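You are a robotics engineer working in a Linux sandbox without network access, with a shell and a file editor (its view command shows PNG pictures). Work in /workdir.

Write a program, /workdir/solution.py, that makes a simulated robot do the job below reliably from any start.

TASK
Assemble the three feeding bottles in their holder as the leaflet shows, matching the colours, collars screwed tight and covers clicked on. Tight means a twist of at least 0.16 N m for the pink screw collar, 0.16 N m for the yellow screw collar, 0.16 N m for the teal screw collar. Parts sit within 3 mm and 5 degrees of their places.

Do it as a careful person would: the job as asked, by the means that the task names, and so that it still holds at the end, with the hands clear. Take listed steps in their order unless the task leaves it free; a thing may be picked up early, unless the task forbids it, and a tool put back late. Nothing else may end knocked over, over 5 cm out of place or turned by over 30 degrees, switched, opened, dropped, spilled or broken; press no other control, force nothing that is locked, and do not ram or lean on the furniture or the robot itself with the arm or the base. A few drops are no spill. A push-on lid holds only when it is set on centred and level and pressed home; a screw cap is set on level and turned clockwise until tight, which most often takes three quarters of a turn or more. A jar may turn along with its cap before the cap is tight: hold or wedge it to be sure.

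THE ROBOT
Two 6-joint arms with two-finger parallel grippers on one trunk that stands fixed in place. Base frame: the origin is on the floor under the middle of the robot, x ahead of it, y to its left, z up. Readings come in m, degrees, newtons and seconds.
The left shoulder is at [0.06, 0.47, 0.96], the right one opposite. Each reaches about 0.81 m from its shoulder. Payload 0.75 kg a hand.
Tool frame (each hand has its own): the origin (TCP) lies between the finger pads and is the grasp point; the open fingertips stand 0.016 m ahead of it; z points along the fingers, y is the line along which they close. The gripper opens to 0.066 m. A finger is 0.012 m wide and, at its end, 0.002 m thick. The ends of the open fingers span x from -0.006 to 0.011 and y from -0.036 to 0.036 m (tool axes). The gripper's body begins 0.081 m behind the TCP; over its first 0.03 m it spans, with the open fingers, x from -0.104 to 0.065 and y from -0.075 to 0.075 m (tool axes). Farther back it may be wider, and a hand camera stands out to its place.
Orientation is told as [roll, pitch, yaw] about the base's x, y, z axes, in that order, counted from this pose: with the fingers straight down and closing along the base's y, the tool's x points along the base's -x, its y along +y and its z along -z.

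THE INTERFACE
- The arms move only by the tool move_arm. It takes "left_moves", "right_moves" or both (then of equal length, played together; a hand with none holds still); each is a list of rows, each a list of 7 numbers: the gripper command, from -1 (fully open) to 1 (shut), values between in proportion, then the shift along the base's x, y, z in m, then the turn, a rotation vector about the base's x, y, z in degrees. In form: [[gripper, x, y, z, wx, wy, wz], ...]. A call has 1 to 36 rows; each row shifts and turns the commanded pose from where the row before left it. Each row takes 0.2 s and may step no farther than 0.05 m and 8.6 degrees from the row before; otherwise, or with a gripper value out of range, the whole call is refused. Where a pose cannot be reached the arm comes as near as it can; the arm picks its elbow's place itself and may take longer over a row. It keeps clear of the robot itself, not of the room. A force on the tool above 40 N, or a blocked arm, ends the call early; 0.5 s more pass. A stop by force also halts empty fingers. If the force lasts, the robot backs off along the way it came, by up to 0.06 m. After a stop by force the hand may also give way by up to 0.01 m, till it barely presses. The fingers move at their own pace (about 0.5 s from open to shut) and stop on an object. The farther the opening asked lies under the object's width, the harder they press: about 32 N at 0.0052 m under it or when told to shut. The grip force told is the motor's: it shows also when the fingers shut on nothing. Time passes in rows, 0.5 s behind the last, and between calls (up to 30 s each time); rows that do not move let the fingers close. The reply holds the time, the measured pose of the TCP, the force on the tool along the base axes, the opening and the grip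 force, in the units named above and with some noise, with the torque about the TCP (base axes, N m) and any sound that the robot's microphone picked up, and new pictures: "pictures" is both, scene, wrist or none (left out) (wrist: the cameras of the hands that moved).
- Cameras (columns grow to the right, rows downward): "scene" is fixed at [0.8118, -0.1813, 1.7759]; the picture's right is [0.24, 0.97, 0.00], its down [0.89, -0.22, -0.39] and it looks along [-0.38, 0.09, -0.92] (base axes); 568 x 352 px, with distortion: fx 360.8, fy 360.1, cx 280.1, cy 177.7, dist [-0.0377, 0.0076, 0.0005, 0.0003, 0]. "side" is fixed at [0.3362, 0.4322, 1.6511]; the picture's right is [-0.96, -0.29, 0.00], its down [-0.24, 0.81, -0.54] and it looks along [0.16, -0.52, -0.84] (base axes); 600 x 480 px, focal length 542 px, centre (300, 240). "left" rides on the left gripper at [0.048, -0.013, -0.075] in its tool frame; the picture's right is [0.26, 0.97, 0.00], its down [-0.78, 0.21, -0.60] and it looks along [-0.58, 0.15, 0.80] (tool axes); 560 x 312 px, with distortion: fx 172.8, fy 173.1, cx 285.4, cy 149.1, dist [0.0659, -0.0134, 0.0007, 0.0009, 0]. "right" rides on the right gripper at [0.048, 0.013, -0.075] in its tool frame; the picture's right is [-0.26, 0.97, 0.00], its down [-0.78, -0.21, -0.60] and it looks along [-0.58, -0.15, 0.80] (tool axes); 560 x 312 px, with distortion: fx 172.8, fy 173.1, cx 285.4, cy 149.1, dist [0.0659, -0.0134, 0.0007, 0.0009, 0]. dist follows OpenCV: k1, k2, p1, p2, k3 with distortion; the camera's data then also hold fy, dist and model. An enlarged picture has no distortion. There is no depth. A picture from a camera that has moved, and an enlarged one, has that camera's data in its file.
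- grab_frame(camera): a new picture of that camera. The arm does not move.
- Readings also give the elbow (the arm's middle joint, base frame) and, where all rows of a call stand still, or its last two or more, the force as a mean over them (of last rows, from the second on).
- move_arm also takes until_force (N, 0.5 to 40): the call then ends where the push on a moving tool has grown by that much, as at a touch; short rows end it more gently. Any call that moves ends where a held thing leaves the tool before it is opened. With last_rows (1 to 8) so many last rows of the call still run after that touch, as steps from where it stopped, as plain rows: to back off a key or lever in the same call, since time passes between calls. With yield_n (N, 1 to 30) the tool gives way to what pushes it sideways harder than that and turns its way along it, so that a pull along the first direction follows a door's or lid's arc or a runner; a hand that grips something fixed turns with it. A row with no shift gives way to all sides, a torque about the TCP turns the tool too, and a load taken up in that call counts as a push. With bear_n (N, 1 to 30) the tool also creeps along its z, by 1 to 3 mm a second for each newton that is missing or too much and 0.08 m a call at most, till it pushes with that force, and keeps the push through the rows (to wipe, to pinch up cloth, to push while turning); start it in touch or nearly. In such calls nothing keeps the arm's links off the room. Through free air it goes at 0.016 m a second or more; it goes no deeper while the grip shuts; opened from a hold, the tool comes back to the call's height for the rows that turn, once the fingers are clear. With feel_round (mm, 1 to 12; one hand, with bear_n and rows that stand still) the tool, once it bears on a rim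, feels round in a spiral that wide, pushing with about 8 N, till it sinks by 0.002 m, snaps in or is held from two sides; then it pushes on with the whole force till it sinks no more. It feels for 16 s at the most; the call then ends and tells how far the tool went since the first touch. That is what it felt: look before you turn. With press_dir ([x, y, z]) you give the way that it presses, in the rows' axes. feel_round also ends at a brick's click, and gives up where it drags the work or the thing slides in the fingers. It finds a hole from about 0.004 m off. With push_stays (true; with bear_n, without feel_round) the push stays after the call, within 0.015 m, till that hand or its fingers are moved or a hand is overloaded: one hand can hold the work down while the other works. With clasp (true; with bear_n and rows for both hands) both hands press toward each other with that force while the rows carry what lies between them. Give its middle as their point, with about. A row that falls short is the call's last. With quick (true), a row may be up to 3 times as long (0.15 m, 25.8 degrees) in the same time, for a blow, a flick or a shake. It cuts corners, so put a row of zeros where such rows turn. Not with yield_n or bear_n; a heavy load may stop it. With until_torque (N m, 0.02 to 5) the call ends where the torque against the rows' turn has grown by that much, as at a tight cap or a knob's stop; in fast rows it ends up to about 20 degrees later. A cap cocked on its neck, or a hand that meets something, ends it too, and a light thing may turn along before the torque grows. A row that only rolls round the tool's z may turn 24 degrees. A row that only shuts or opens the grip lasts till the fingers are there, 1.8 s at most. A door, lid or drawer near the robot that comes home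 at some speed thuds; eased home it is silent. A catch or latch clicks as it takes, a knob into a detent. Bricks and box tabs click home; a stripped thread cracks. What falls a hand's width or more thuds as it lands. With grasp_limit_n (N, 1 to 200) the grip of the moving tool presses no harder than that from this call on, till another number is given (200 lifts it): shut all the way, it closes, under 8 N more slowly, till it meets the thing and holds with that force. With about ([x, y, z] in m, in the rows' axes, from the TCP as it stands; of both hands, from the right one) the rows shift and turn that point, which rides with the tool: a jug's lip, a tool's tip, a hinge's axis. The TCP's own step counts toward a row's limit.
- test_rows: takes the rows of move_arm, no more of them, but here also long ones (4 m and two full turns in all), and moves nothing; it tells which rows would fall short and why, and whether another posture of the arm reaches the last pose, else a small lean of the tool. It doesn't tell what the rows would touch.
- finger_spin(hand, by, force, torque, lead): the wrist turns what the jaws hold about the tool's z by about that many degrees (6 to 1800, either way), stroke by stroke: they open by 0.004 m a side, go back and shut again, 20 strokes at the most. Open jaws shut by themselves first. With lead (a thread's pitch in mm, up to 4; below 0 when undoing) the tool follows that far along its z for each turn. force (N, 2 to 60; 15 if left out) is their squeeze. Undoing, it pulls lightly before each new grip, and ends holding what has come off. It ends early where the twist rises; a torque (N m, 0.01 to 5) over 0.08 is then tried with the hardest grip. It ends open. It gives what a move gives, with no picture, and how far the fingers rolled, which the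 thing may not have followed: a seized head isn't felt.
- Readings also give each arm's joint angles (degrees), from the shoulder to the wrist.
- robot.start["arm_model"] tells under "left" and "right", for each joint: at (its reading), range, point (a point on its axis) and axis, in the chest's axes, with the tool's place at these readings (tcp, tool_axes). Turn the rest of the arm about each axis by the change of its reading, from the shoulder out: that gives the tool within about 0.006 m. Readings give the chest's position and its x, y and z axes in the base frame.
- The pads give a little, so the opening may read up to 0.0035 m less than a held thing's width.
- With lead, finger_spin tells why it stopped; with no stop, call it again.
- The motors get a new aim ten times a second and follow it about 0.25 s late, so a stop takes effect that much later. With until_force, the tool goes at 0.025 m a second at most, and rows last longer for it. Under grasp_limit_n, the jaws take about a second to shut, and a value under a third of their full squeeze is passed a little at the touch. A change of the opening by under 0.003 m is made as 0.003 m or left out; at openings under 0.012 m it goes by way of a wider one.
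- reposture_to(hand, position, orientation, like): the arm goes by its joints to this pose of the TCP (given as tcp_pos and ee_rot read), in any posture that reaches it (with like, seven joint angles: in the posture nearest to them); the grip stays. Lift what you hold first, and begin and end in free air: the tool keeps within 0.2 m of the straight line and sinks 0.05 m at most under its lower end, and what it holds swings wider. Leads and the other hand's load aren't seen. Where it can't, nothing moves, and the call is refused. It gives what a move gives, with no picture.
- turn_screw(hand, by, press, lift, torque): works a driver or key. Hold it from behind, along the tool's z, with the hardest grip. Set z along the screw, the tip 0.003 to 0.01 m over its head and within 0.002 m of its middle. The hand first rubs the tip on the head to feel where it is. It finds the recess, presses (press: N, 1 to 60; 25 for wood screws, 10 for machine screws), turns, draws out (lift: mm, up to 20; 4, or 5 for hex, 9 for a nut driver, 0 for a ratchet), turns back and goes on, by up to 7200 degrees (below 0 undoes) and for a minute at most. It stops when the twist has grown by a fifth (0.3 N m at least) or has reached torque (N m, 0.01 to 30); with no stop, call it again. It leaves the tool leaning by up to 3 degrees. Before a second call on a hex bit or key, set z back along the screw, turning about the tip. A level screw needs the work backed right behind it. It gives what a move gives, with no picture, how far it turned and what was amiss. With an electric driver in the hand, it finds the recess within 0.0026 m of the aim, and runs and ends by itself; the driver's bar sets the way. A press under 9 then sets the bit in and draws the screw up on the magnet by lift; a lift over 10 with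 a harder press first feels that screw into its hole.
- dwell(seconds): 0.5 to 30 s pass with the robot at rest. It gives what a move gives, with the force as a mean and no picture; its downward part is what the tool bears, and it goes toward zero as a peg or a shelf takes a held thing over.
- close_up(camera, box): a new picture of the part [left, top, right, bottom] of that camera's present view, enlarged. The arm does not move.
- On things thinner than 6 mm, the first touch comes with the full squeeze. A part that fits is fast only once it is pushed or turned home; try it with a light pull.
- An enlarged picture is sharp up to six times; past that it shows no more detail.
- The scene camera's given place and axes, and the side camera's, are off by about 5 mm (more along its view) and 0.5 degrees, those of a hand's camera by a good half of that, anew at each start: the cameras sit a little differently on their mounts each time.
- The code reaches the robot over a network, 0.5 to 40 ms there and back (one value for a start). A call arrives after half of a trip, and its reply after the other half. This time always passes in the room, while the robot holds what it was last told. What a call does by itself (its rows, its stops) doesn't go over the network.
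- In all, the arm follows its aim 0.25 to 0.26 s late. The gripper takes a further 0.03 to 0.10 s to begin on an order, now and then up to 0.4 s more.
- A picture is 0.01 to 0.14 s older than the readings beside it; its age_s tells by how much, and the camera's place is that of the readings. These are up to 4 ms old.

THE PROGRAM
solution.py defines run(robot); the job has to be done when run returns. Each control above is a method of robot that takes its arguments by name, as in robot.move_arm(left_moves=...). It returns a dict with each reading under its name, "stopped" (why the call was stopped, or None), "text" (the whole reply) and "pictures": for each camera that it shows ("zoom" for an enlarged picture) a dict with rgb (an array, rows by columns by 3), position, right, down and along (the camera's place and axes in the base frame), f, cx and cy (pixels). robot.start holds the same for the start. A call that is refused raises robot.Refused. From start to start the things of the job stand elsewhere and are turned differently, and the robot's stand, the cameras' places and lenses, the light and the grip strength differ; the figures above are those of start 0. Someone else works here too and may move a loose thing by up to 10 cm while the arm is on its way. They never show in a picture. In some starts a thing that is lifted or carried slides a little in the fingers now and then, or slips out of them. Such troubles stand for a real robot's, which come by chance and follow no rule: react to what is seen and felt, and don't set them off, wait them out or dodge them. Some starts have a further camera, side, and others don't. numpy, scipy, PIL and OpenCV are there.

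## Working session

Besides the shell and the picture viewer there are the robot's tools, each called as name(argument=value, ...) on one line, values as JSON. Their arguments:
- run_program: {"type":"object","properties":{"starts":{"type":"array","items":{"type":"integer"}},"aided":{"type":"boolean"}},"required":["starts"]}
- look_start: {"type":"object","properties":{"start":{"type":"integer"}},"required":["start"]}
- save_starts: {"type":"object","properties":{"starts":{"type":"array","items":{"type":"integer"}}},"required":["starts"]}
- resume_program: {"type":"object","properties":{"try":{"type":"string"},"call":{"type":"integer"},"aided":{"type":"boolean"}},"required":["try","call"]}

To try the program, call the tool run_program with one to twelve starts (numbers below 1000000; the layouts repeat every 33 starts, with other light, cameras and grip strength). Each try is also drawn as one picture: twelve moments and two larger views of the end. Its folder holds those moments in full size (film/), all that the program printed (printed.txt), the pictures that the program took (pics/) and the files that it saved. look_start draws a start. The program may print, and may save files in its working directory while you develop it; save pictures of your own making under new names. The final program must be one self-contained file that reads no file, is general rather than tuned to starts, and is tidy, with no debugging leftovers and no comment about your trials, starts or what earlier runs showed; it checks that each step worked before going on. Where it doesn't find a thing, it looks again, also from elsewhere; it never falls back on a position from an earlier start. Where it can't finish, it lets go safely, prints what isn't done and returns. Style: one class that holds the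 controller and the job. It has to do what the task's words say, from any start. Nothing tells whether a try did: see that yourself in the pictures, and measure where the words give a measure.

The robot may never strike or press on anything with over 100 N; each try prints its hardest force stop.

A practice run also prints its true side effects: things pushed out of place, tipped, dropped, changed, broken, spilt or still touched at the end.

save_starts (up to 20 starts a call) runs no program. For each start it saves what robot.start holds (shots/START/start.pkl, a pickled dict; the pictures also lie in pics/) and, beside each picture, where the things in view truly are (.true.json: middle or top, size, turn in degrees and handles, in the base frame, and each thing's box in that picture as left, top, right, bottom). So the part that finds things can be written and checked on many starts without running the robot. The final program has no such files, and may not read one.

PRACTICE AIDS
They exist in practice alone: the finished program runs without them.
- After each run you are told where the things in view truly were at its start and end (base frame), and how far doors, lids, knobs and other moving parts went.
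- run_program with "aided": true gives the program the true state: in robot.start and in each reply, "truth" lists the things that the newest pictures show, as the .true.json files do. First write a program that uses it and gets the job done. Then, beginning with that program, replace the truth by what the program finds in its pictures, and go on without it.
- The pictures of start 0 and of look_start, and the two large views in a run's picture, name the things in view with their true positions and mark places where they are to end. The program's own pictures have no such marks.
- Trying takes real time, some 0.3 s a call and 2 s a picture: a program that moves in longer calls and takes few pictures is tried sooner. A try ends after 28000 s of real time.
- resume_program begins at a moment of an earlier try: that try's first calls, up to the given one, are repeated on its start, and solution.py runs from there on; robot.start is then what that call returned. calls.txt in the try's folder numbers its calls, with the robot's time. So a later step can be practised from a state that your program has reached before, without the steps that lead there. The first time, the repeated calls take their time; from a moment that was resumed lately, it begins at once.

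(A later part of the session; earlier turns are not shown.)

```bash
cd /workdir/dev; sed -n 258,272p src/80_act.py; cat src/40_vision.py | head -330
```

```text
            foot = self.sight(arm, colour, foot)
            self.settle(arm, pose(0), {"bottle": 1.5, "tube": 2}.get(part.kind, 0.9) * MM)
            self.note("lined", difference(self.tool(arm), pose(0)) / np.repeat([MM, DEG], 3))
            self.move_line(arm, pose(1), 0.003)
            if len(way) > 2:
                self.settle(arm, pose(1), 1.5 * MM, 1.8 * MM, 2)
                self.note("dipped", difference(self.tool(arm), pose(1)) / np.repeat([MM, DEG], 3), self.reading[arm.name + "_ft_force"])
                self.settle(arm, pose(2), 0.8 * MM, 3 * MM, 2)
                self.note("hooked", difference(self.tool(arm), pose(2)) / np.repeat([MM, DEG], 3), self.reading[arm.name + "_ft_force"])
                self.move_line(arm, pose(3), 0.002)
            foot = self.sight(arm, colour, foot)
            self.note("down", np.r_[difference(self.tool(arm), pose(-1))[:2], above()] / MM, self.reading[arm.name + "_ft_force"])
            if above() > entered or self.bears(arm):
                self.relax(arm)
                self.note("relaxed", above() / MM)


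# ---------------------------------------------------------------- pictures

def picture_pose(picture):
    left, _, right = np.linalg.svd(np.c_[picture["right"], picture["down"], picture["along"]])
    return frame(picture["position"], left @ right)


def lens_of(picture):
    return Record(f=np.array([picture["f"], picture.get("fy", picture["f"])]), dist=picture.get("dist"),
                  centre=np.array([picture["cx"], picture["cy"]]) - 0.5, size=np.array(picture["rgb"].shape[1::-1]))


def make_view(picture, gain, T):
    """A picture, colour balanced, with its lens and the camera's pose."""
    rgb = cv2.GaussianBlur(picture["rgb"].astype(np.float32), (0, 0), 0.7) * np.float32(gain)
    code = tint_code(rgb)
    seen = (1 - PAINT_ODDS[code, PAINT["dark"]]) * (picture["rgb"].max(-1) > 0)
    return Record(**vars(lens_of(picture)), T=T, rgb=rgb, code=code, seen=seen.astype(np.float32), doubt=0.0)


def stitch(pictures):
    """Enlarged pictures of one fixed camera joined into one; what none of them shows is black."""
    f = pictures[0]["f"]
    corners = np.array([(corner - [p["cx"], p["cy"]]) * f / p["f"]
                        for p in pictures for corner in (np.zeros(2), lens_of(p).size)])
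    centre = -corners.min(0)
    width, height = np.ceil(np.ptp(corners, axis=0)).astype(int)
    canvas = np.zeros((height, width, 3), np.uint8)
    for p in pictures:
        scale = f / p["f"]
        shift = centre - 0.5 - scale * lens_of(p).centre
        cv2.warpAffine(p["rgb"], np.c_[np.eye(2) * scale, shift], (width, height), canvas,
                       borderMode=cv2.BORDER_TRANSPARENT)
    return dict(pictures[0], rgb=canvas, cx=centre[0], cy=centre[1])


def depth(view, points):
    return (points - view.T[:3, 3]) @ view.T[:3, 2]


def project(view, points):
    local = (points - view.T[:3, 3]) @ view.T[:3, :3]
    xy = local[..., :2] / np.maximum(local[..., 2:], 1e-3)
    if view.dist is not None:
        k1, k2, p1, p2 = view.dist[:4]
        x, y = np.moveaxis(np.clip(xy, -2, 2), -1, 0)
        r2 = np.minimum(x * x + y * y, 4)
        xy = xy * (1 + r2 * (k1 + r2 * k2))[..., None] + np.stack(
            [2 * p1 * x * y + p2 * (r2 + 2 * x * x), p1 * (r2 + 2 * y * y) + 2 * p2 * x * y], -1)
    return xy * view.f + view.centre


def in_view(view, pixels, border=2):
    return ((pixels >= border) & (pixels < view.size - 1 - border)).all(-1)


def point_at_height(view, pixels, height):
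    """Where the sight lines through pixels of an undistorted view come down to a height."""
    rays = np.concatenate([(pixels - view.centre) / view.f, np.ones_like(pixels[..., :1])], -1) @ view.T[:3, :3].T
    return view.T[:3, 3] + rays * (height - view.T[2, 3]) / np.minimum(rays[..., 2:], -1e-3)


def sample(image, pixels):
    pixels = np.float32(np.clip(pixels, -1e4, 1e4))
    return cv2.remap(image, pixels[..., 0], pixels[..., 1], cv2.INTER_LINEAR, borderMode=cv2.BORDER_REPLICATE)


def paint_map(view, paint):
    return PAINT_ODDS[view.code, paint].astype(np.float32) * view.seen


def box_corners(middle, half):
    return middle + half * (np.indices((2, 2, 2)).reshape(3, -1).T * 2 - 1)


def hide(view, points, margin=2):
    """Mark what lies within the outline of the points as telling nothing."""
    if (depth(view, points) > 0.01).all():
        outline = cv2.convexHull(np.int32(np.clip(project(view, points), -1e4, 1e4)))
        cv2.fillConvexPoly(view.seen, outline, 0)
        cv2.polylines(view.seen, [outline], True, 0, 2 * margin)


# ---------------------------------------------------------------- fitting shapes to edges
# An edge table has a row for each point on an edge: place, tangent, way out, inner paint, outer paint.

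def blocked(shape, section, points, eye):
    """Whether that section of the shape hides each point from the eye, all in the shape's frame."""
    rays = unit(eye - points)
    nearest = ((shape.middle - points) * rays).sum(1)
    chord = shape.radius ** 2 + shape.height ** 2 / 4 - norm(points + rays * nearest[:, None] - shape.middle) ** 2
    half = np.sqrt(np.maximum(chord, 0))
    enter, leave = np.maximum(nearest - half, 0.5 * MM), np.minimum(nearest + half, norm(eye - points))
    result = leave > enter
    reach = enter[result, None] + (leave - enter)[result, None] * np.linspace(0, 1, 48) ** 1.3
    result[result] = section[section_cells(shape, points[result, None] + rays[result, None] * reach[..., None])].any(1)
    return result


def shape_edges(shape, eye, spacing):
    """Edge table of the outline, creases and colour borders that the eye sees of a turned shape."""
    rows = []
    distance, bearing = np.hypot(eye[0], eye[1]), np.arctan2(eye[1], eye[0])
    paints = np.where(shape.paint == PAINT["glass"], PAINT["any"], shape.paint)

    def add(radius, height, angle, tangent, out, inner, outer):
        cos, sin, one = np.cos(angle), np.sin(angle), np.ones_like(angle)
        way = [-sin, cos, 0 * one] if tangent is None else [tangent[0] * cos, tangent[0] * sin, tangent[1] * one]
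        rows.append(np.stack([radius * cos, radius * sin, height * one, *way, out[0] * cos, out[0] * sin,
                              out[1] * one, inner * one, outer * one], 1))

    for k, (corner, end, along, normal, paint) in enumerate(
            zip(shape.start, shape.end, shape.along, shape.normal, paints)):
        radius, height = corner
        if radius > 0:
            along0, normal0, paint0 = shape.along[k - 1], shape.normal[k - 1], paints[k - 1]
            angle = bearing + np.linspace(0, 2 * np.pi, int(2 * np.pi * radius / spacing) + 6, endpoint=False)
            sight = np.c_[distance * np.cos(angle - bearing) - radius, np.full(len(angle), eye[2] - height)]
            facing0, facing = (sight @ np.c_[normal0, normal] / np.hypot(distance, eye[2] - height)).T
            convex = along0 @ normal > 0
            rim, both = convex & (facing0 * facing < 0), (facing0 > 0.12) & (facing > 0.12)
            add(radius, height, angle[rim], None, unit(normal0 + normal),
                np.where(facing0[rim] > 0, paint0, paint), PAINT["other"])
            if paint0 != paint:
                add(radius, height, angle[both], None, unit(along0 + along) * (1 if paint0 > paint else -1),
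                    max(paint0, paint), PAINT["other"])
            elif convex and along0 @ along < 0.75:
                add(radius, height, angle[both], None, unit(normal0 + normal), paint, PAINT["any"])
        count = int(norm(end - corner) / spacing + 0.5)
        if normal[0] > 0.05 and count:
            cosine = (normal[0] * radius + normal[1] * (height - eye[2])) / (normal[0] * max(distance, 1e-6))
            if abs(cosine) < 1:
                place = corner + (end - corner) * np.tile((np.arange(count) + 0.5) / count, 2)[:, None]
                add(*place.T, bearing + np.repeat([1, -1], count) * np.arccos(cosine), along, normal, paint,
                    PAINT["other"])
    edges = np.vstack(rows)
    edges = edges[~blocked(shape, shape.section, edges[:, :3] + edges[:, 6:9] * 0.5 * MM, eye)]
    if shape.main_paint == PAINT["glass"] and eye[2] > 0.3 * distance:
        add(*GLASS_FLOOR, bearing + np.arange(2, 2 * np.pi - 2, spacing / GLASS_FLOOR[0]), None, (1, 0), PAINT["any"],
            PAINT["other"])
        edges = np.vstack([edges, rows[-1][~blocked(shape, shape.opaque, rows[-1][:, :3], eye)]])
    return edges


def unblocked(edges, T, eye, others):
    """The rows of an edge table (frame T) that no other body, given as (shape, pose), hides."""
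    for shape, pose in others:
        to_shape = inverse(pose) @ T
        points = apply(to_shape, edges[:, :3] + edges[:, 6:9] * 0.5 * MM)
        edges = edges[~blocked(shape, shape.opaque, points, apply(to_shape, eye))]
    return edges


def stack_edges(members, others=(), spacing=2 * MM):
    """Edge model of shapes on one axis, given as (shape, height), that other bodies may hide."""
    def edges(T, eye):
        tables = []
        for shape, height in members:
            table = shape_edges(shape, eye - UP * height, spacing)
            table[:, 2] += height
            mates = [(mate, T @ frame(UP * level)) for mate, level in members if mate is not shape]
            tables.append(unblocked(table, T, eye, mates))
        return unblocked(np.vstack(tables), T, eye, others)
    return edges


def squeezed(model, direction, share):
    """An edge model pressed to a share of its width along a direction."""
    def edges(T, eye):
        local = direction @ T[:3, :3]
        scale = np.eye(3) + (share - 1) * np.outer(local, local)
        table = model(T, np.linalg.solve(scale, eye))
        return np.c_[table[:, :3] @ scale, table[:, 3:6] @ scale, table[:, 6:]]
    return edges


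def rectangle_edges(middle, half, inner, outer):
    tables = []
    for axis, sign in ((0, 1), (0, -1), (1, 1), (1, -1)):
        out, tangent = sign * np.eye(3)[axis], np.eye(3)[1 - axis]
        places = middle + out * half[axis] + tangent * np.arange(0.003 - half[1 - axis], half[1 - axis], 0.006)[:, None]
        tables.append(np.c_[places, np.tile(np.r_[tangent, out, PAINT[inner], PAINT[outer]], (len(places), 1))])
    return np.vstack(tables)


def board_edges(_, eye):
    """Edge model of the mat, the holder's plate and its coloured rings."""
    tables = [rectangle_edges(-0.8 * MM * UP, (0.1568, 0.347), "mat", "wood"),
              rectangle_edges(HOLDER[0] + UP * HOLDER[1], HOLDER[1], "white", "mat")]
    for colour, place in RING_PLACES.items():
        ring = shape_edges(SHAPES["ring", colour], eye - place[:3, 3], 4 * MM)
        ring[:, :3] += place[:3, 3]
        tables.append(ring[ring[:, 9] == PAINT[colour]])
    return np.vstack(tables)


def match_edges(view, edges, T, reach):
    """Search across each model edge, up to reach pixels, for the picture's edge.

    Returns the points, their pixel shifts per metre, the offsets found, their weights, and which are in sight.
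    """
    points = apply(T, edges[:, :3])
    pixels = project(view, points)
    keep = in_view(view, pixels) & (depth(view, points) > 0.01)
    edges, points, pixels = edges[keep], points[keep], pixels[keep]
    if not len(edges):
        return None
    slope = np.stack([project(view, points + step) - pixels for step in np.eye(3) * 1e-4], -1) / 1e-4
    tangent = unit(np.einsum("nij,nj->ni", slope, edges[:, 3:6] @ T[:3, :3].T))
    across = np.c_[tangent[:, 1], -tangent[:, 0]]
    outward = np.einsum("ni,nij,nj->n", across, slope, edges[:, 6:9] @ T[:3, :3].T)
    across[outward < 0] *= -1
    step = max(0.7, reach / 14)
    offsets = np.arange(-int(reach / step) - 5, int(reach / step) + 6) * step
    line = pixels[:, None] + across[:, None] * offsets[:, None]
    colours = (sample(view.rgb, line + tangent[:, None]) + sample(view.rgb, line - tangent[:, None])) / 2
    seen, code, offsets = sample(view.seen, line), tint_code(colours), offsets[4:-4]
    inner, outer = edges[:, 9:10].astype(int), edges[:, 10:11].astype(int)
    inside = PAINT_ODDS[code, inner].astype(np.float32)
    outside = np.where(outer == PAINT["other"], 1 - 0.6 * inside * (inner > 0), 0.3 + 0.7 * PAINT_ODDS[code, outer])
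    fits = np.maximum(inside[:, :-8], inside[:, 2:-6]) * np.maximum(outside[:, 8:], outside[:, 6:-2])
    fits += view.doubt * (1 - fits)
    clear = np.minimum(seen[:, :-8], np.where(outer == PAINT["any"], 1, seen[:, 8:]))
    contrast = norm(colours[:, 2:] - colours[:, :-2])
    before, here, after = contrast[:, 2:-4], contrast[:, 3:-3], contrast[:, 4:-2]
    score = here / (here + 14) * fits * clear * ((here >= before) & (here > after) & (here > 2.5))
    best = np.arange(len(edges)), np.argmax(score * np.exp(-0.7 * (offsets / reach) ** 2), 1)
    bend = np.minimum(before[best] - 2 * here[best] + after[best], -1e-6)
    found = offsets[best[1]] + step * np.clip(0.5 * (before[best] - after[best]) / bend, -0.5, 0.5)
    return (points, np.einsum("ni,nij->nj", across, slope), found, np.where(score[best] > 0.08, score[best], 0),
            clear[:, len(offsets) // 2] > 0.5)


def align(views, model, T, pivot, spread, reaches, grain=0.0):
    """Move a model from pose T until its edges fit the views.

    spread: how far T may be off (3 shifts of the pivot, 3 turns); reaches: the search widths in pixels;
    grain: the size, in metres, of the errors that the model itself has.
    """
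    start, prior = T @ frame(pivot), np.diag(np.asarray(spread, float) ** -2)
    fit = Record(T=T, support=0.0, count=0, information=prior)
    for reach in reaches:
        matches = [match_edges(view, model(fit.T, apply(inverse(fit.T), view.T[:3, 3])), fit.T, reach)
                   for view in views]
        if not any(matches):
            break
        points, slope, offset, weight, clear = map(np.concatenate, zip(*filter(None, matches)))
        pose = fit.T @ frame(pivot)
        jacobian = np.c_[slope, np.cross(points - pose[:3, 3], slope)]
        moved, step = difference(pose, start), np.zeros(6)
        sharp = np.maximum(0.6, grain * norm(slope))
        for share in (0.6, 0.35, 0.2, 0.15):
            scale = np.maximum(share * reach, sharp)
            trust = weight / (1 + ((offset - jacobian @ step) / scale) ** 2) ** 2 / (8 * scale ** 2)
            information = jacobian.T @ (jacobian * trust[:, None]) + prior
            step = np.linalg.solve(information, jacobian.T @ (trust * offset) - prior @ moved)
        good = (weight > 0) & clear & (np.abs(offset - jacobian @ step) < 2 * sharp)
        fit = Record(T=displaced(pose, step) @ frame(-pivot), support=good.sum() / max(clear.sum(), 20),
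                     count=int(good.sum()), information=information)
    return fit


# ---------------------------------------------------------------- finding shapes by their colours

def stencil(shape, elevation):
    """How a shape looks from that many degrees above its equator: flat points, their paints and weights.

    Points with negative weights form a halo round it, where its paint should not be.
    """
    if elevation not in shape.stencils:
        sight = np.array([np.cos(elevation * DEG), 0, np.sin(elevation * DEG)])
        axes = np.array([[0, 1, 0], [-sight[2], 0, sight[0]]])
        facets = []
        for start, end, normal, paint in zip(shape.start, shape.end, shape.normal, shape.paint):
            lower, upper, normals = (circle(*ring, 24) for ring in (start, end, normal))
            for k in np.flatnonzero((normals + np.roll(normals, 1, 0)) @ sight > 0):
                facet = np.array([lower[k - 1], lower[k], upper[k], upper[k - 1]]) - shape.middle
                facets.append(((paint != shape.main_paint, facet.mean(0) @ sight), facet @ axes.T, paint))
        image = np.zeros((141, 141), np.uint8)
        for _, facet, paint in sorted(facets, key=lambda entry: entry[0]):
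            cv2.fillConvexPoly(image, np.int32((facet / MM + 70) * 16), int(paint), shift=4)
        gap = cv2.distanceTransform(np.uint8(image == 0), cv2.DIST_L2, 3)
        pitch = 4 if shape.main_paint == PAINT["glass"] else 3
        rows, columns = np.nonzero(((gap == 0) | ((gap > 2) & (gap < 7)))[1::pitch, 1::pitch])
        rows, columns = rows * pitch + 1, columns * pitch + 1
        paints = image[rows, columns]
        weights = np.where(paints == 0, -0.6, np.where(paints == shape.main_paint, 1, 2.5)) * pitch ** 2
        shape.stencils[elevation] = (np.c_[columns - 70, rows - 70] * MM, np.where(paints, paints, shape.main_paint),
                                     weights)
    return shape.stencils[elevation]


def likeness(views, shape, T, shifts=np.zeros((1, 3))):
    """For each shift of pose T: the area (mm^2) of colour that the shape explains, and that as a share."""
    middle, axis = apply(T, shape.middle), T[:3, 2]
    total, sight_share, area = 0, 0, 0
    for view in views:
        sight = unit(view.T[:3, 3] - middle)
        flat, paints, weights = stencil(shape, 6 * int(round(np.arcsin(np.clip(sight @ axis, -1, 1)) / (6 * DEG))))
        sideways = unit(np.cross(axis, sight) + 1e-9)
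        pixels = project(view, middle + flat @ np.array([sideways, np.cross(sight, sideways)]) + shifts[:, None])
        columns, rows = np.moveaxis(np.clip(pixels + 0.5, 0, view.size - 1).astype(int), -1, 0)
        seen, body = view.seen[rows, columns] * in_view(view, pixels, 0), np.maximum(weights, 0)
        total = total + (seen * (PAINT_ODDS[view.code[rows, columns], paints] - 0.3 * (weights > 0))) @ weights
        sight_share, area = sight_share + seen @ body / body.sum(), area + seen @ body
    return total / np.maximum(sight_share, 1), total / (0.7 * np.maximum(area, 300)) * np.minimum(2 * sight_share, 1)


def band_match(views, shape, poses):
    """How well the coloured band of a bottle at each pose covers its colour in any view, at best 1.

    A band that is not seen counts little, unless the bottle is seen end on, where it cannot show.
    """
    turned = np.swapaxes(poses[:, :3, :3], 1, 2)
    points, outward = BAND[:, :3] @ turned + poses[:, None, :3, 3], unit(BAND[:, :3] * [1, 1, 0]) @ turned
    best = np.full(len(poses), np.nan)
    for view in views:
        pixels = project(view, points)
        facing = (outward * unit(view.T[:3, 3] - points)).sum(-1) > 0.2
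        unseen = np.where(facing.mean(1) < 0.23, 0.7, 0.4)
        seen = facing * in_view(view, pixels) * sample(view.seen, pixels)
        hits = (seen * PAINT_ODDS[tint_code(sample(view.rgb, pixels)), shape.paint.max()]) @ BAND[:, 3]
        count = seen @ (BAND[:, 3] > 0)
        best = np.fmax(best, np.where(count > 2, (hits + 3 * unseen) / (count + 3), np.nan))
    return np.where(np.isnan(best), unseen, best)


def grid_shifts(radius, pitch):
```

```bash
cd /workdir/dev; sed -n 330,572p src/40_vision.py; cat z6.py; cat rq.py
```

```text
def grid_shifts(radius, pitch):
    line = np.arange(-round(radius / pitch), round(radius / pitch) + 1) * pitch
    shifts = np.stack(np.meshgrid(line, line, [0.0]), -1).reshape(-1, 3)
    return shifts[norm(shifts) < radius + pitch / 2]


def search(views, kind, shape, place, radius, board):
    """For each way that the part can rest, its best pose near a place, as (area explained, pose), best first."""
    def best(anchor, headings, tilts, supports, shifts):
        options = []
        for heading in headings if tilts[0] % 180 else [0]:
            T = resting_pose(shape, anchor, heading, tilts, board, supports)
            scores = likeness(views, shape, T, shifts)[0]
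            options.append((scores.max(), heading, frame(shifts[scores.argmax()]) @ T))
        return max(options, key=lambda option: option[0])

    def uneven(anchor, supports, span):
        return np.ptp(ground_height(apply(inverse(board), anchor + grid_shifts(span, span / 3)), supports)) > 0

    results = []
    for tilt, low, high in RESTS[kind]:
        leaning = 0 < tilt < 60
        supports = (BOARD, JIG, RACK) if leaning and kind == "tube" else (BOARD, JIG)
        props = supports[1:] if kind == "tube" else supports
        if leaning and not uneven(place, props, radius + 0.025):
            continue
        count = 24 if shape.height > 0.06 else 8 if leaning else 12
        pitch = 2 * np.pi / count
        shifts = grid_shifts(radius, max(radius / 4, 5 * MM))
        _, heading, T = best(place, np.arange(count) * pitch, [tilt], None, shifts)
        anchor = apply(T, shape.anchor)
        if leaning and not uneven(anchor, props, 0.025):
            continue
        score, _, T = best(anchor, heading + np.arange(-2, 3) * pitch / 3, np.arange(low, high + 1, 3),
                           supports if tilt % 180 else None, grid_shifts(8 * MM, 2 * MM))
        results.append((score, T))
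    return sorted(results, key=lambda result: -result[0])


def blobs(view, paint, height, count):
    """Places at that height where a paint gathers, strongest first."""
    per_metre = view.f[0] / abs(view.T[2, 3] - height)
    size = int(per_metre * (0.04 if paint == PAINT["glass"] else 0.024)) | 1
    density = cv2.blur(paint_map(view, paint), (size, size))
    places = []
    for _ in range(count):
        _, peak, _, pixel = cv2.minMaxLoc(density)
        if peak < 0.15:
            break
        places.append(point_at_height(view, np.array(pixel, float), height))
        cv2.circle(density, pixel, int(1.2 * size), 0, -1)
    return places


def overlap(a, b):
    """Whether two parts would take up the same room."""
    points = apply(inverse(b.T) @ a.T, np.vstack([a.shape.skin, a.shape.anchor]))
    return norm(a.T[:3, 3] - b.T[:3, 3]) < 0.2 and shape_distance(b.shape, points).min() < -7 * MM


def search_widths(views, place, widest):
    """Narrowing search widths in pixels, from so many mm down, for something at a place."""
    per_metre = max(view.f[0] / norm(view.T[:3, 3] - place) for view in views)
    return np.maximum(per_metre * MM * np.array([w for w in (9, 6, 4, 2.5, 1.5, 1) if w <= widest]), 2)


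def sharpen(views, shape, T, spread, others=(), widest=6, squeeze=(UP, 1)):
    """A part's pose fitted to its edges, with measures of how well edges and colours agree."""
    fit = align(views, squeezed(stack_edges([(shape, 0)], others), *squeeze), T, shape.anchor, spread,
                search_widths(views, T[:3, 3], widest), 0.25 * MM)
    (area,), (share,) = likeness(views, shape, fit.T)
    support = fit.support
    if shape.main_paint == PAINT["glass"]:
        support *= np.interp(band_match(views, shape, fit.T[None])[0], (0, 0.5, 0.8), (0, 0.88, 1))
    return Record(shape=shape, T=fit.T, support=support, share=share, score=area * support, quality=share * support)


def centred(T, pads):
    """The pose that a part takes when the finger pads close across its axis and square it between them."""
    axis, closing = T[:3, 2], pads[:3, 1]
    if abs(axis @ closing) > 0.6:
        return T
    nearest = T[:3, 3] + axis * ((pads[:3, 3] - T[:3, 3]) @ axis)
    squared = rotation(np.cross(axis, unit(axis - closing * (axis @ closing))))
    return frame(nearest + closing * ((pads[:3, 3] - nearest) @ closing), squared) @ frame(-nearest) @ T


def slid_poses(view, shape, T, pads):
    """Poses that a part may have slid or swung to between the finger pads, the likeliest by its colours first."""
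    options = []
    for swing in np.arange(-90, 91, 7.5) * DEG:
        swung = pads @ turn(1, swing) @ inverse(pads) @ T
        axis = swung[:3, 2]
        along = (pads[:3, 3] - swung[:3, 3]) @ axis - np.arange(0, shape.height, 3 * MM)
        shifts = (along[:, None, None] * axis + np.arange(-12, 13, 3)[:, None] * MM * np.cross(axis, pads[:3, 1]))
        shifts = shifts.reshape(-1, 3)
        if shape.main_paint == PAINT["glass"]:
            scores = band_match([view], shape, frame(shifts) @ swung)
        else:
            scores = likeness([view], shape, swung, shifts)[0]
        options.append((scores.max(), frame(shifts[scores.argmax()]) @ swung))
    return [pose for _, pose in sorted(options, key=lambda option: -option[0])]


def fit_held(view, kind, shape, T, gap, others):
    """The best fit of a part that a hand holds, expected at pose T. A teat is squashed by the fingers."""
    def better(best, starts, squashes):
        for start, squash in product(starts, squashes):
            find = sharpen([view], shape, start, [0.004] * 3 + [0.15] * 3, others, 4, (pads[:3, 1], squash))
            change = difference(respun(find.T, T) @ frame(shape.anchor), T @ frame(shape.anchor))
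            find.merit = find.support - min(5 * norm(change[:3]) + 0.2 * norm(change[3:]), 0.1)
            if find.merit > best.merit:
                best, best.squash = find, squash
        return best

    pads = view.tool @ frame(UP * 0.008)
    pressed = np.minimum((gap / MM + 0.5) / np.array([30.2, 36.6]), 1)
    starts, T = [T], centred(T, pads)
    best = better(Record(merit=-1), starts + [T], pressed if kind == "teat" else [1])
    for enough, axis, swings, slides in ((0.92, 1, (-5, 5), (0,)), (0.8, 1, (-12, 0, 12), (-5, 5)),
                                         (0.8, 1, (-30, -20, 20, 30), (0,)), (0.6, 2, (-25, -12, 12, 25), (0,)),
                                         (0.6, 0, (-20, 20), (0,))):
        if best.support < enough:
            best = better(best, [frame(UP * slide * MM) @ pads @ turn(axis, swing * DEG) @ inverse(pads) @ T
                                 for swing in swings for slide in slides], [best.squash])
    if best.support < 0.78:
        best = better(best, slid_poses(view, shape, T, pads)[:8], [best.squash])
    if kind == "teat":
        best = better(best, [best.T], best.squash + np.array([-0.025, 0.025, -0.05, 0.05]))
    return best


def rest_spread(T):
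    return [0.006, 0.006, 0.004] + [0.06 if abs(T[2, 2]) > 0.999 else 0.2] * 3


def fit_part(views, kind, shape, place, radius, board, others=(), tries=2):
    """The part's best fitting poses near a place, found by colour and sharpened on its edges, best first."""
    options = search(views, kind, shape, place, radius, board)
    finds = [sharpen(views, shape, T, rest_spread(T), others) for score, T in options[:tries]
             if score > max(0.6 * options[0][0], 0) and likeness(views, shape, T)[1][0] > 0.15]
    return sorted(finds, key=lambda find: -find.score)


def find_parts(views, wanted, board):
    """All that may be one of the wanted (kind, colour) pairs in the views."""
    finds = []
    for kind, colour in sorted(set(wanted), key=str):
        shape, places = SHAPES[kind, colour], []
        for view, height in product(views, {"bottle": (0.035,), "tube": (0.018, 0.076)}.get(kind, (0.018,))):
            for place in blobs(view, shape.main_paint, board[2, 3] + height, 3 if kind in ("collar", "cover") else 7):
                if all(norm((place - other)[:2]) > 0.015 for other in places):
                    places.append(place)
        for place in places:
            for find in fit_part(views, kind, shape, place, 0.03 if kind == "bottle" else 0.018, board)[:1]:
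                find.kind, find.colour = kind, colour
                finds.append(find)
    return finds


def choose(finds, wanted):
    """The best finds for the wanted (kind, colour) pairs that can all be true together."""
    chosen, wanted = [], list(wanted)
    for find in sorted(finds, key=lambda find: -find.quality * find.score ** 0.5 if find.score > 0 else 0):
        if find.quality > 0.1 and (find.kind, find.colour) in wanted and not any(overlap(find, c) for c in chosen):
            wanted.remove((find.kind, find.colour))
            chosen.append(find)
    return chosen


# ---------------------------------------------------------------- the board and the leaflet

def rough_board(view, height):
    """Pose of the blue mat in a view that need not be colour balanced."""
    pitch = 0.005
    ground = np.stack(np.meshgrid(np.arange(0.1, 0.95, pitch), np.arange(-0.7, 0.7, pitch), [height], indexing="ij"),
                      -1)[:, :, 0]
    pixels = project(view, ground)
    blue = np.float32(np.clip(10 * blueness(sample(view.rgb, pixels)), -1, 1) * in_view(view, pixels))
    cells = np.moveaxis(np.mgrid[-50:51, -80:81], 0, -1) * pitch
    options = []
    for yaw in np.arange(-15, 16, 2.5) * DEG:
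        outside = (np.abs(cells @ turn(2, yaw)[:2, :2]) - BOARD[1][:2]).max(-1)
        kernel = np.select([outside < -0.03, outside < 0, outside < 0.025], [0.2, 1, -1]).astype(np.float32)
        _, score, _, (column, row) = cv2.minMaxLoc(cv2.filter2D(blue, -1, kernel, borderType=cv2.BORDER_CONSTANT))
        options.append((score, frame(ground[row, column]) @ turn(2, yaw)))
    return max(options, key=lambda option: option[0])[1]


def blueness(rgb):
    return (rgb[..., 2] - rgb[..., 0]) / (rgb.sum(-1) + 90)


def mat_colour(view, board):
    """The colour that the mat has in a view, or None if too little of it shows."""
    points = apply(board, np.moveaxis(np.mgrid[-0.14:0.14:0.01, -0.33:0.33:0.01, 0:1], 0, -1)[:, :, 0])
    pixels = project(view, points)
    shown = in_view(view, pixels) & (depth(view, points) > 0) & (sample(view.seen, pixels) > 0.5)
    colours = sample(view.rgb, pixels)[shown]
    if len(colours) < 100:
        return None
    return np.median(colours[blueness(colours) >= 0.5 * np.percentile(blueness(colours), 90)], 0)


def leaflet_points(rise, side):
    """Points on the sheet, from the middle of its lower edge."""
    rise, side = np.broadcast_arrays(rise, side)
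    return np.stack([rise * np.cos(LEAFLET_SLOPE), side, rise * np.sin(LEAFLET_SLOPE)], -1).reshape(-1, 3)


def find_leaflet(views, board):
    """Pose of the lower edge of the leaflet that stands behind the board, or None."""
    height, half = LEAFLET_SIZE[0], LEAFLET_SIZE[1] / 2
    rise, side = np.linspace(0.008, 0.7 * height, 12)[:, None], np.linspace(0.008 - half, half - 0.008, 24)
    rim = np.vstack([leaflet_points(0.008, side), leaflet_points(rise, side[[0, -1]])])
    beside = np.vstack([leaflet_points(0, side) - [0.012, 0, 0], leaflet_points(rise, side[[0, -1]] * 1.1)])
    shifts = np.moveaxis(np.mgrid[0.16:0.34:0.005, -0.4:0.4:0.008, 0:1], 0, -1).reshape(-1, 3) - UP * BOARD_THICKNESS
    maps = [paint_map(view, PAINT["glass"]) + paint_map(view, PAINT["cream"]) / 2 - paint_map(view, PAINT["wood"])
            for view in views]
    options = []
    for yaw in np.arange(-24, 25, 2) * DEG:
        scores = 0
        for view, whiteness in zip(views, maps):
            for points, sign in ((rim, 1), (beside, -1)):
                pixels = project(view, apply(board, apply(turn(2, yaw), points) + shifts[:, None]))
                scores = scores + sign * (sample(whiteness, pixels) * in_view(view, pixels)).mean(1)
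        options.append((scores.max(), board @ frame(shifts[scores.argmax()]) @ turn(2, yaw)))
    score, pose = max(options, key=lambda option: option[0])
    return pose if score > 0.5 else None


def hide_surroundings(view, board, leaflet):
    """Leave out the holder, the leaflet and, beyond the table, all that has no strong colour."""
    pixels = np.moveaxis(np.mgrid[:view.size[0]:4.0, :view.size[1]:4.0], 0, -1).swapaxes(0, 1)
    ground = apply(inverse(board), point_at_height(view, pixels, board[2, 3] - BOARD_THICKNESS))
    table = cv2.resize(np.uint8((np.abs(ground - TABLE[0]) < TABLE[1])[..., :2].all(-1)), tuple(view.size.tolist()))
    view.seen *= np.maximum(table, sum(paint_map(view, PAINT[paint]) for paint in COLOURS + ("blue",)).clip(0, 1))
    hide(view, apply(board, box_corners(*HOLDER)))
    for colour, place in RING_PLACES.items():
        hide(view, apply(board @ place, SHAPES["ring", colour].skin))
    if leaflet is not None:
        sheet = leaflet_points(np.array([[0], [LEAFLET_SIZE[0] + 0.02]]), np.array([-0.5, 0.5]) * LEAFLET_SIZE[1])
        hide(view, apply(leaflet, np.vstack([sheet, sheet * [1.7, 1, 0]])), 4)
from rq import *
run='031_start996'; H=hand_numbers(run,130,700); S=survey_numbers(run,100,700); print(H,S)
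j=replay(run); arm=j.arms[0]
for c in COLOURS: j.add_to_stack(Record(kind='bottle',colour=c,shape=SHAPES['bottle',c],level=0,fast=True),c)
j.robot.n=S[0]; j.survey()
tubes=[p for p in j.loose if p.kind=='tube']
for p in tubes: print((apply(inverse(j.board)@p.T,np.outer([0,.087],UP))*1e3).round().ravel(),p.quality)
def at(n,p):
    j.robot.n=n; T=p.T; print(n,end='')
    try: j.locate(arm,p,.012)
    except RuntimeError as e: print('   FAIL')
    p.T=T
up=max(tubes,key=lambda p:p.T[2,2]); far=max(tubes,key=lambda p:p.T[0,3]-p.T[2,2])
for n in H[9:16]: at(n,up)
for n in H[21:27]: at(n,far)
sheet(j)
# offline replay helpers for a self-contained run: calibrated job + views by picture number
from rp import *
class Replay(BottleJob):
    def travel(s,arm,goal): pass
    def park(s,arm): pass
    def note(s,*w):
        if s.loud and w[0] in ('locate','inspect','stack','seated'):
            view,bodies,prior=w[2:5]; shape,T=bodies[0]; a=frame(shape.anchor if w[0]!='stack' else UP*.1)
            print('  ',w[0],w[1],(difference(respun(T,prior)@a,prior@a)/np.repeat([MM,DEG],3)).round(1),*['%.2f'%x for x in w[5:]])
            s.shots.append(overlay(view,bodies))
def replay(run):
    n=int(run.split('start')[1]); feed=Feed(run); feed.start=pickle.load(open(f'../shots/{n}/start.pkl','rb')); feed.Refused=KeyError; feed.n=1
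    j=Replay(feed); j.loud=False; j.shots=[]; j.find_board()
    for arm in j.arms: j.calibrate(arm)
    j.loud=True; return j
def sheet(j,cols=4,name='v/m.png'):
    ims=[cv2.resize(i,(490,273)) for i in j.shots]; ims+=[ims[0]*0]*(-len(ims)%cols)
    cv2.imwrite(name,np.vstack([np.hstack(ims[k:k+cols]) for k in range(0,len(ims),cols)]))
def listing(run,a=0,b=9999):
    o=[]
    for f in glob.glob(f'../runs/{run}/pics/*.json'):
        n=int(os.path.basename(f).split('_')[0]); z=json.load(open(f))['position'][2]
        if a<=n<=b: o.append((n,os.path.basename(f)[:-5].split('_')[1],z))
    return sorted(o)
def hand_numbers(run,a=0,b=9999): return [n for n,k,z in listing(run,a,b) if z<1.05]
def survey_numbers(run,a=0,b=9999): return [n for n,k,z in listing(run,a,b) if k in('scene','side') and n>4]
```

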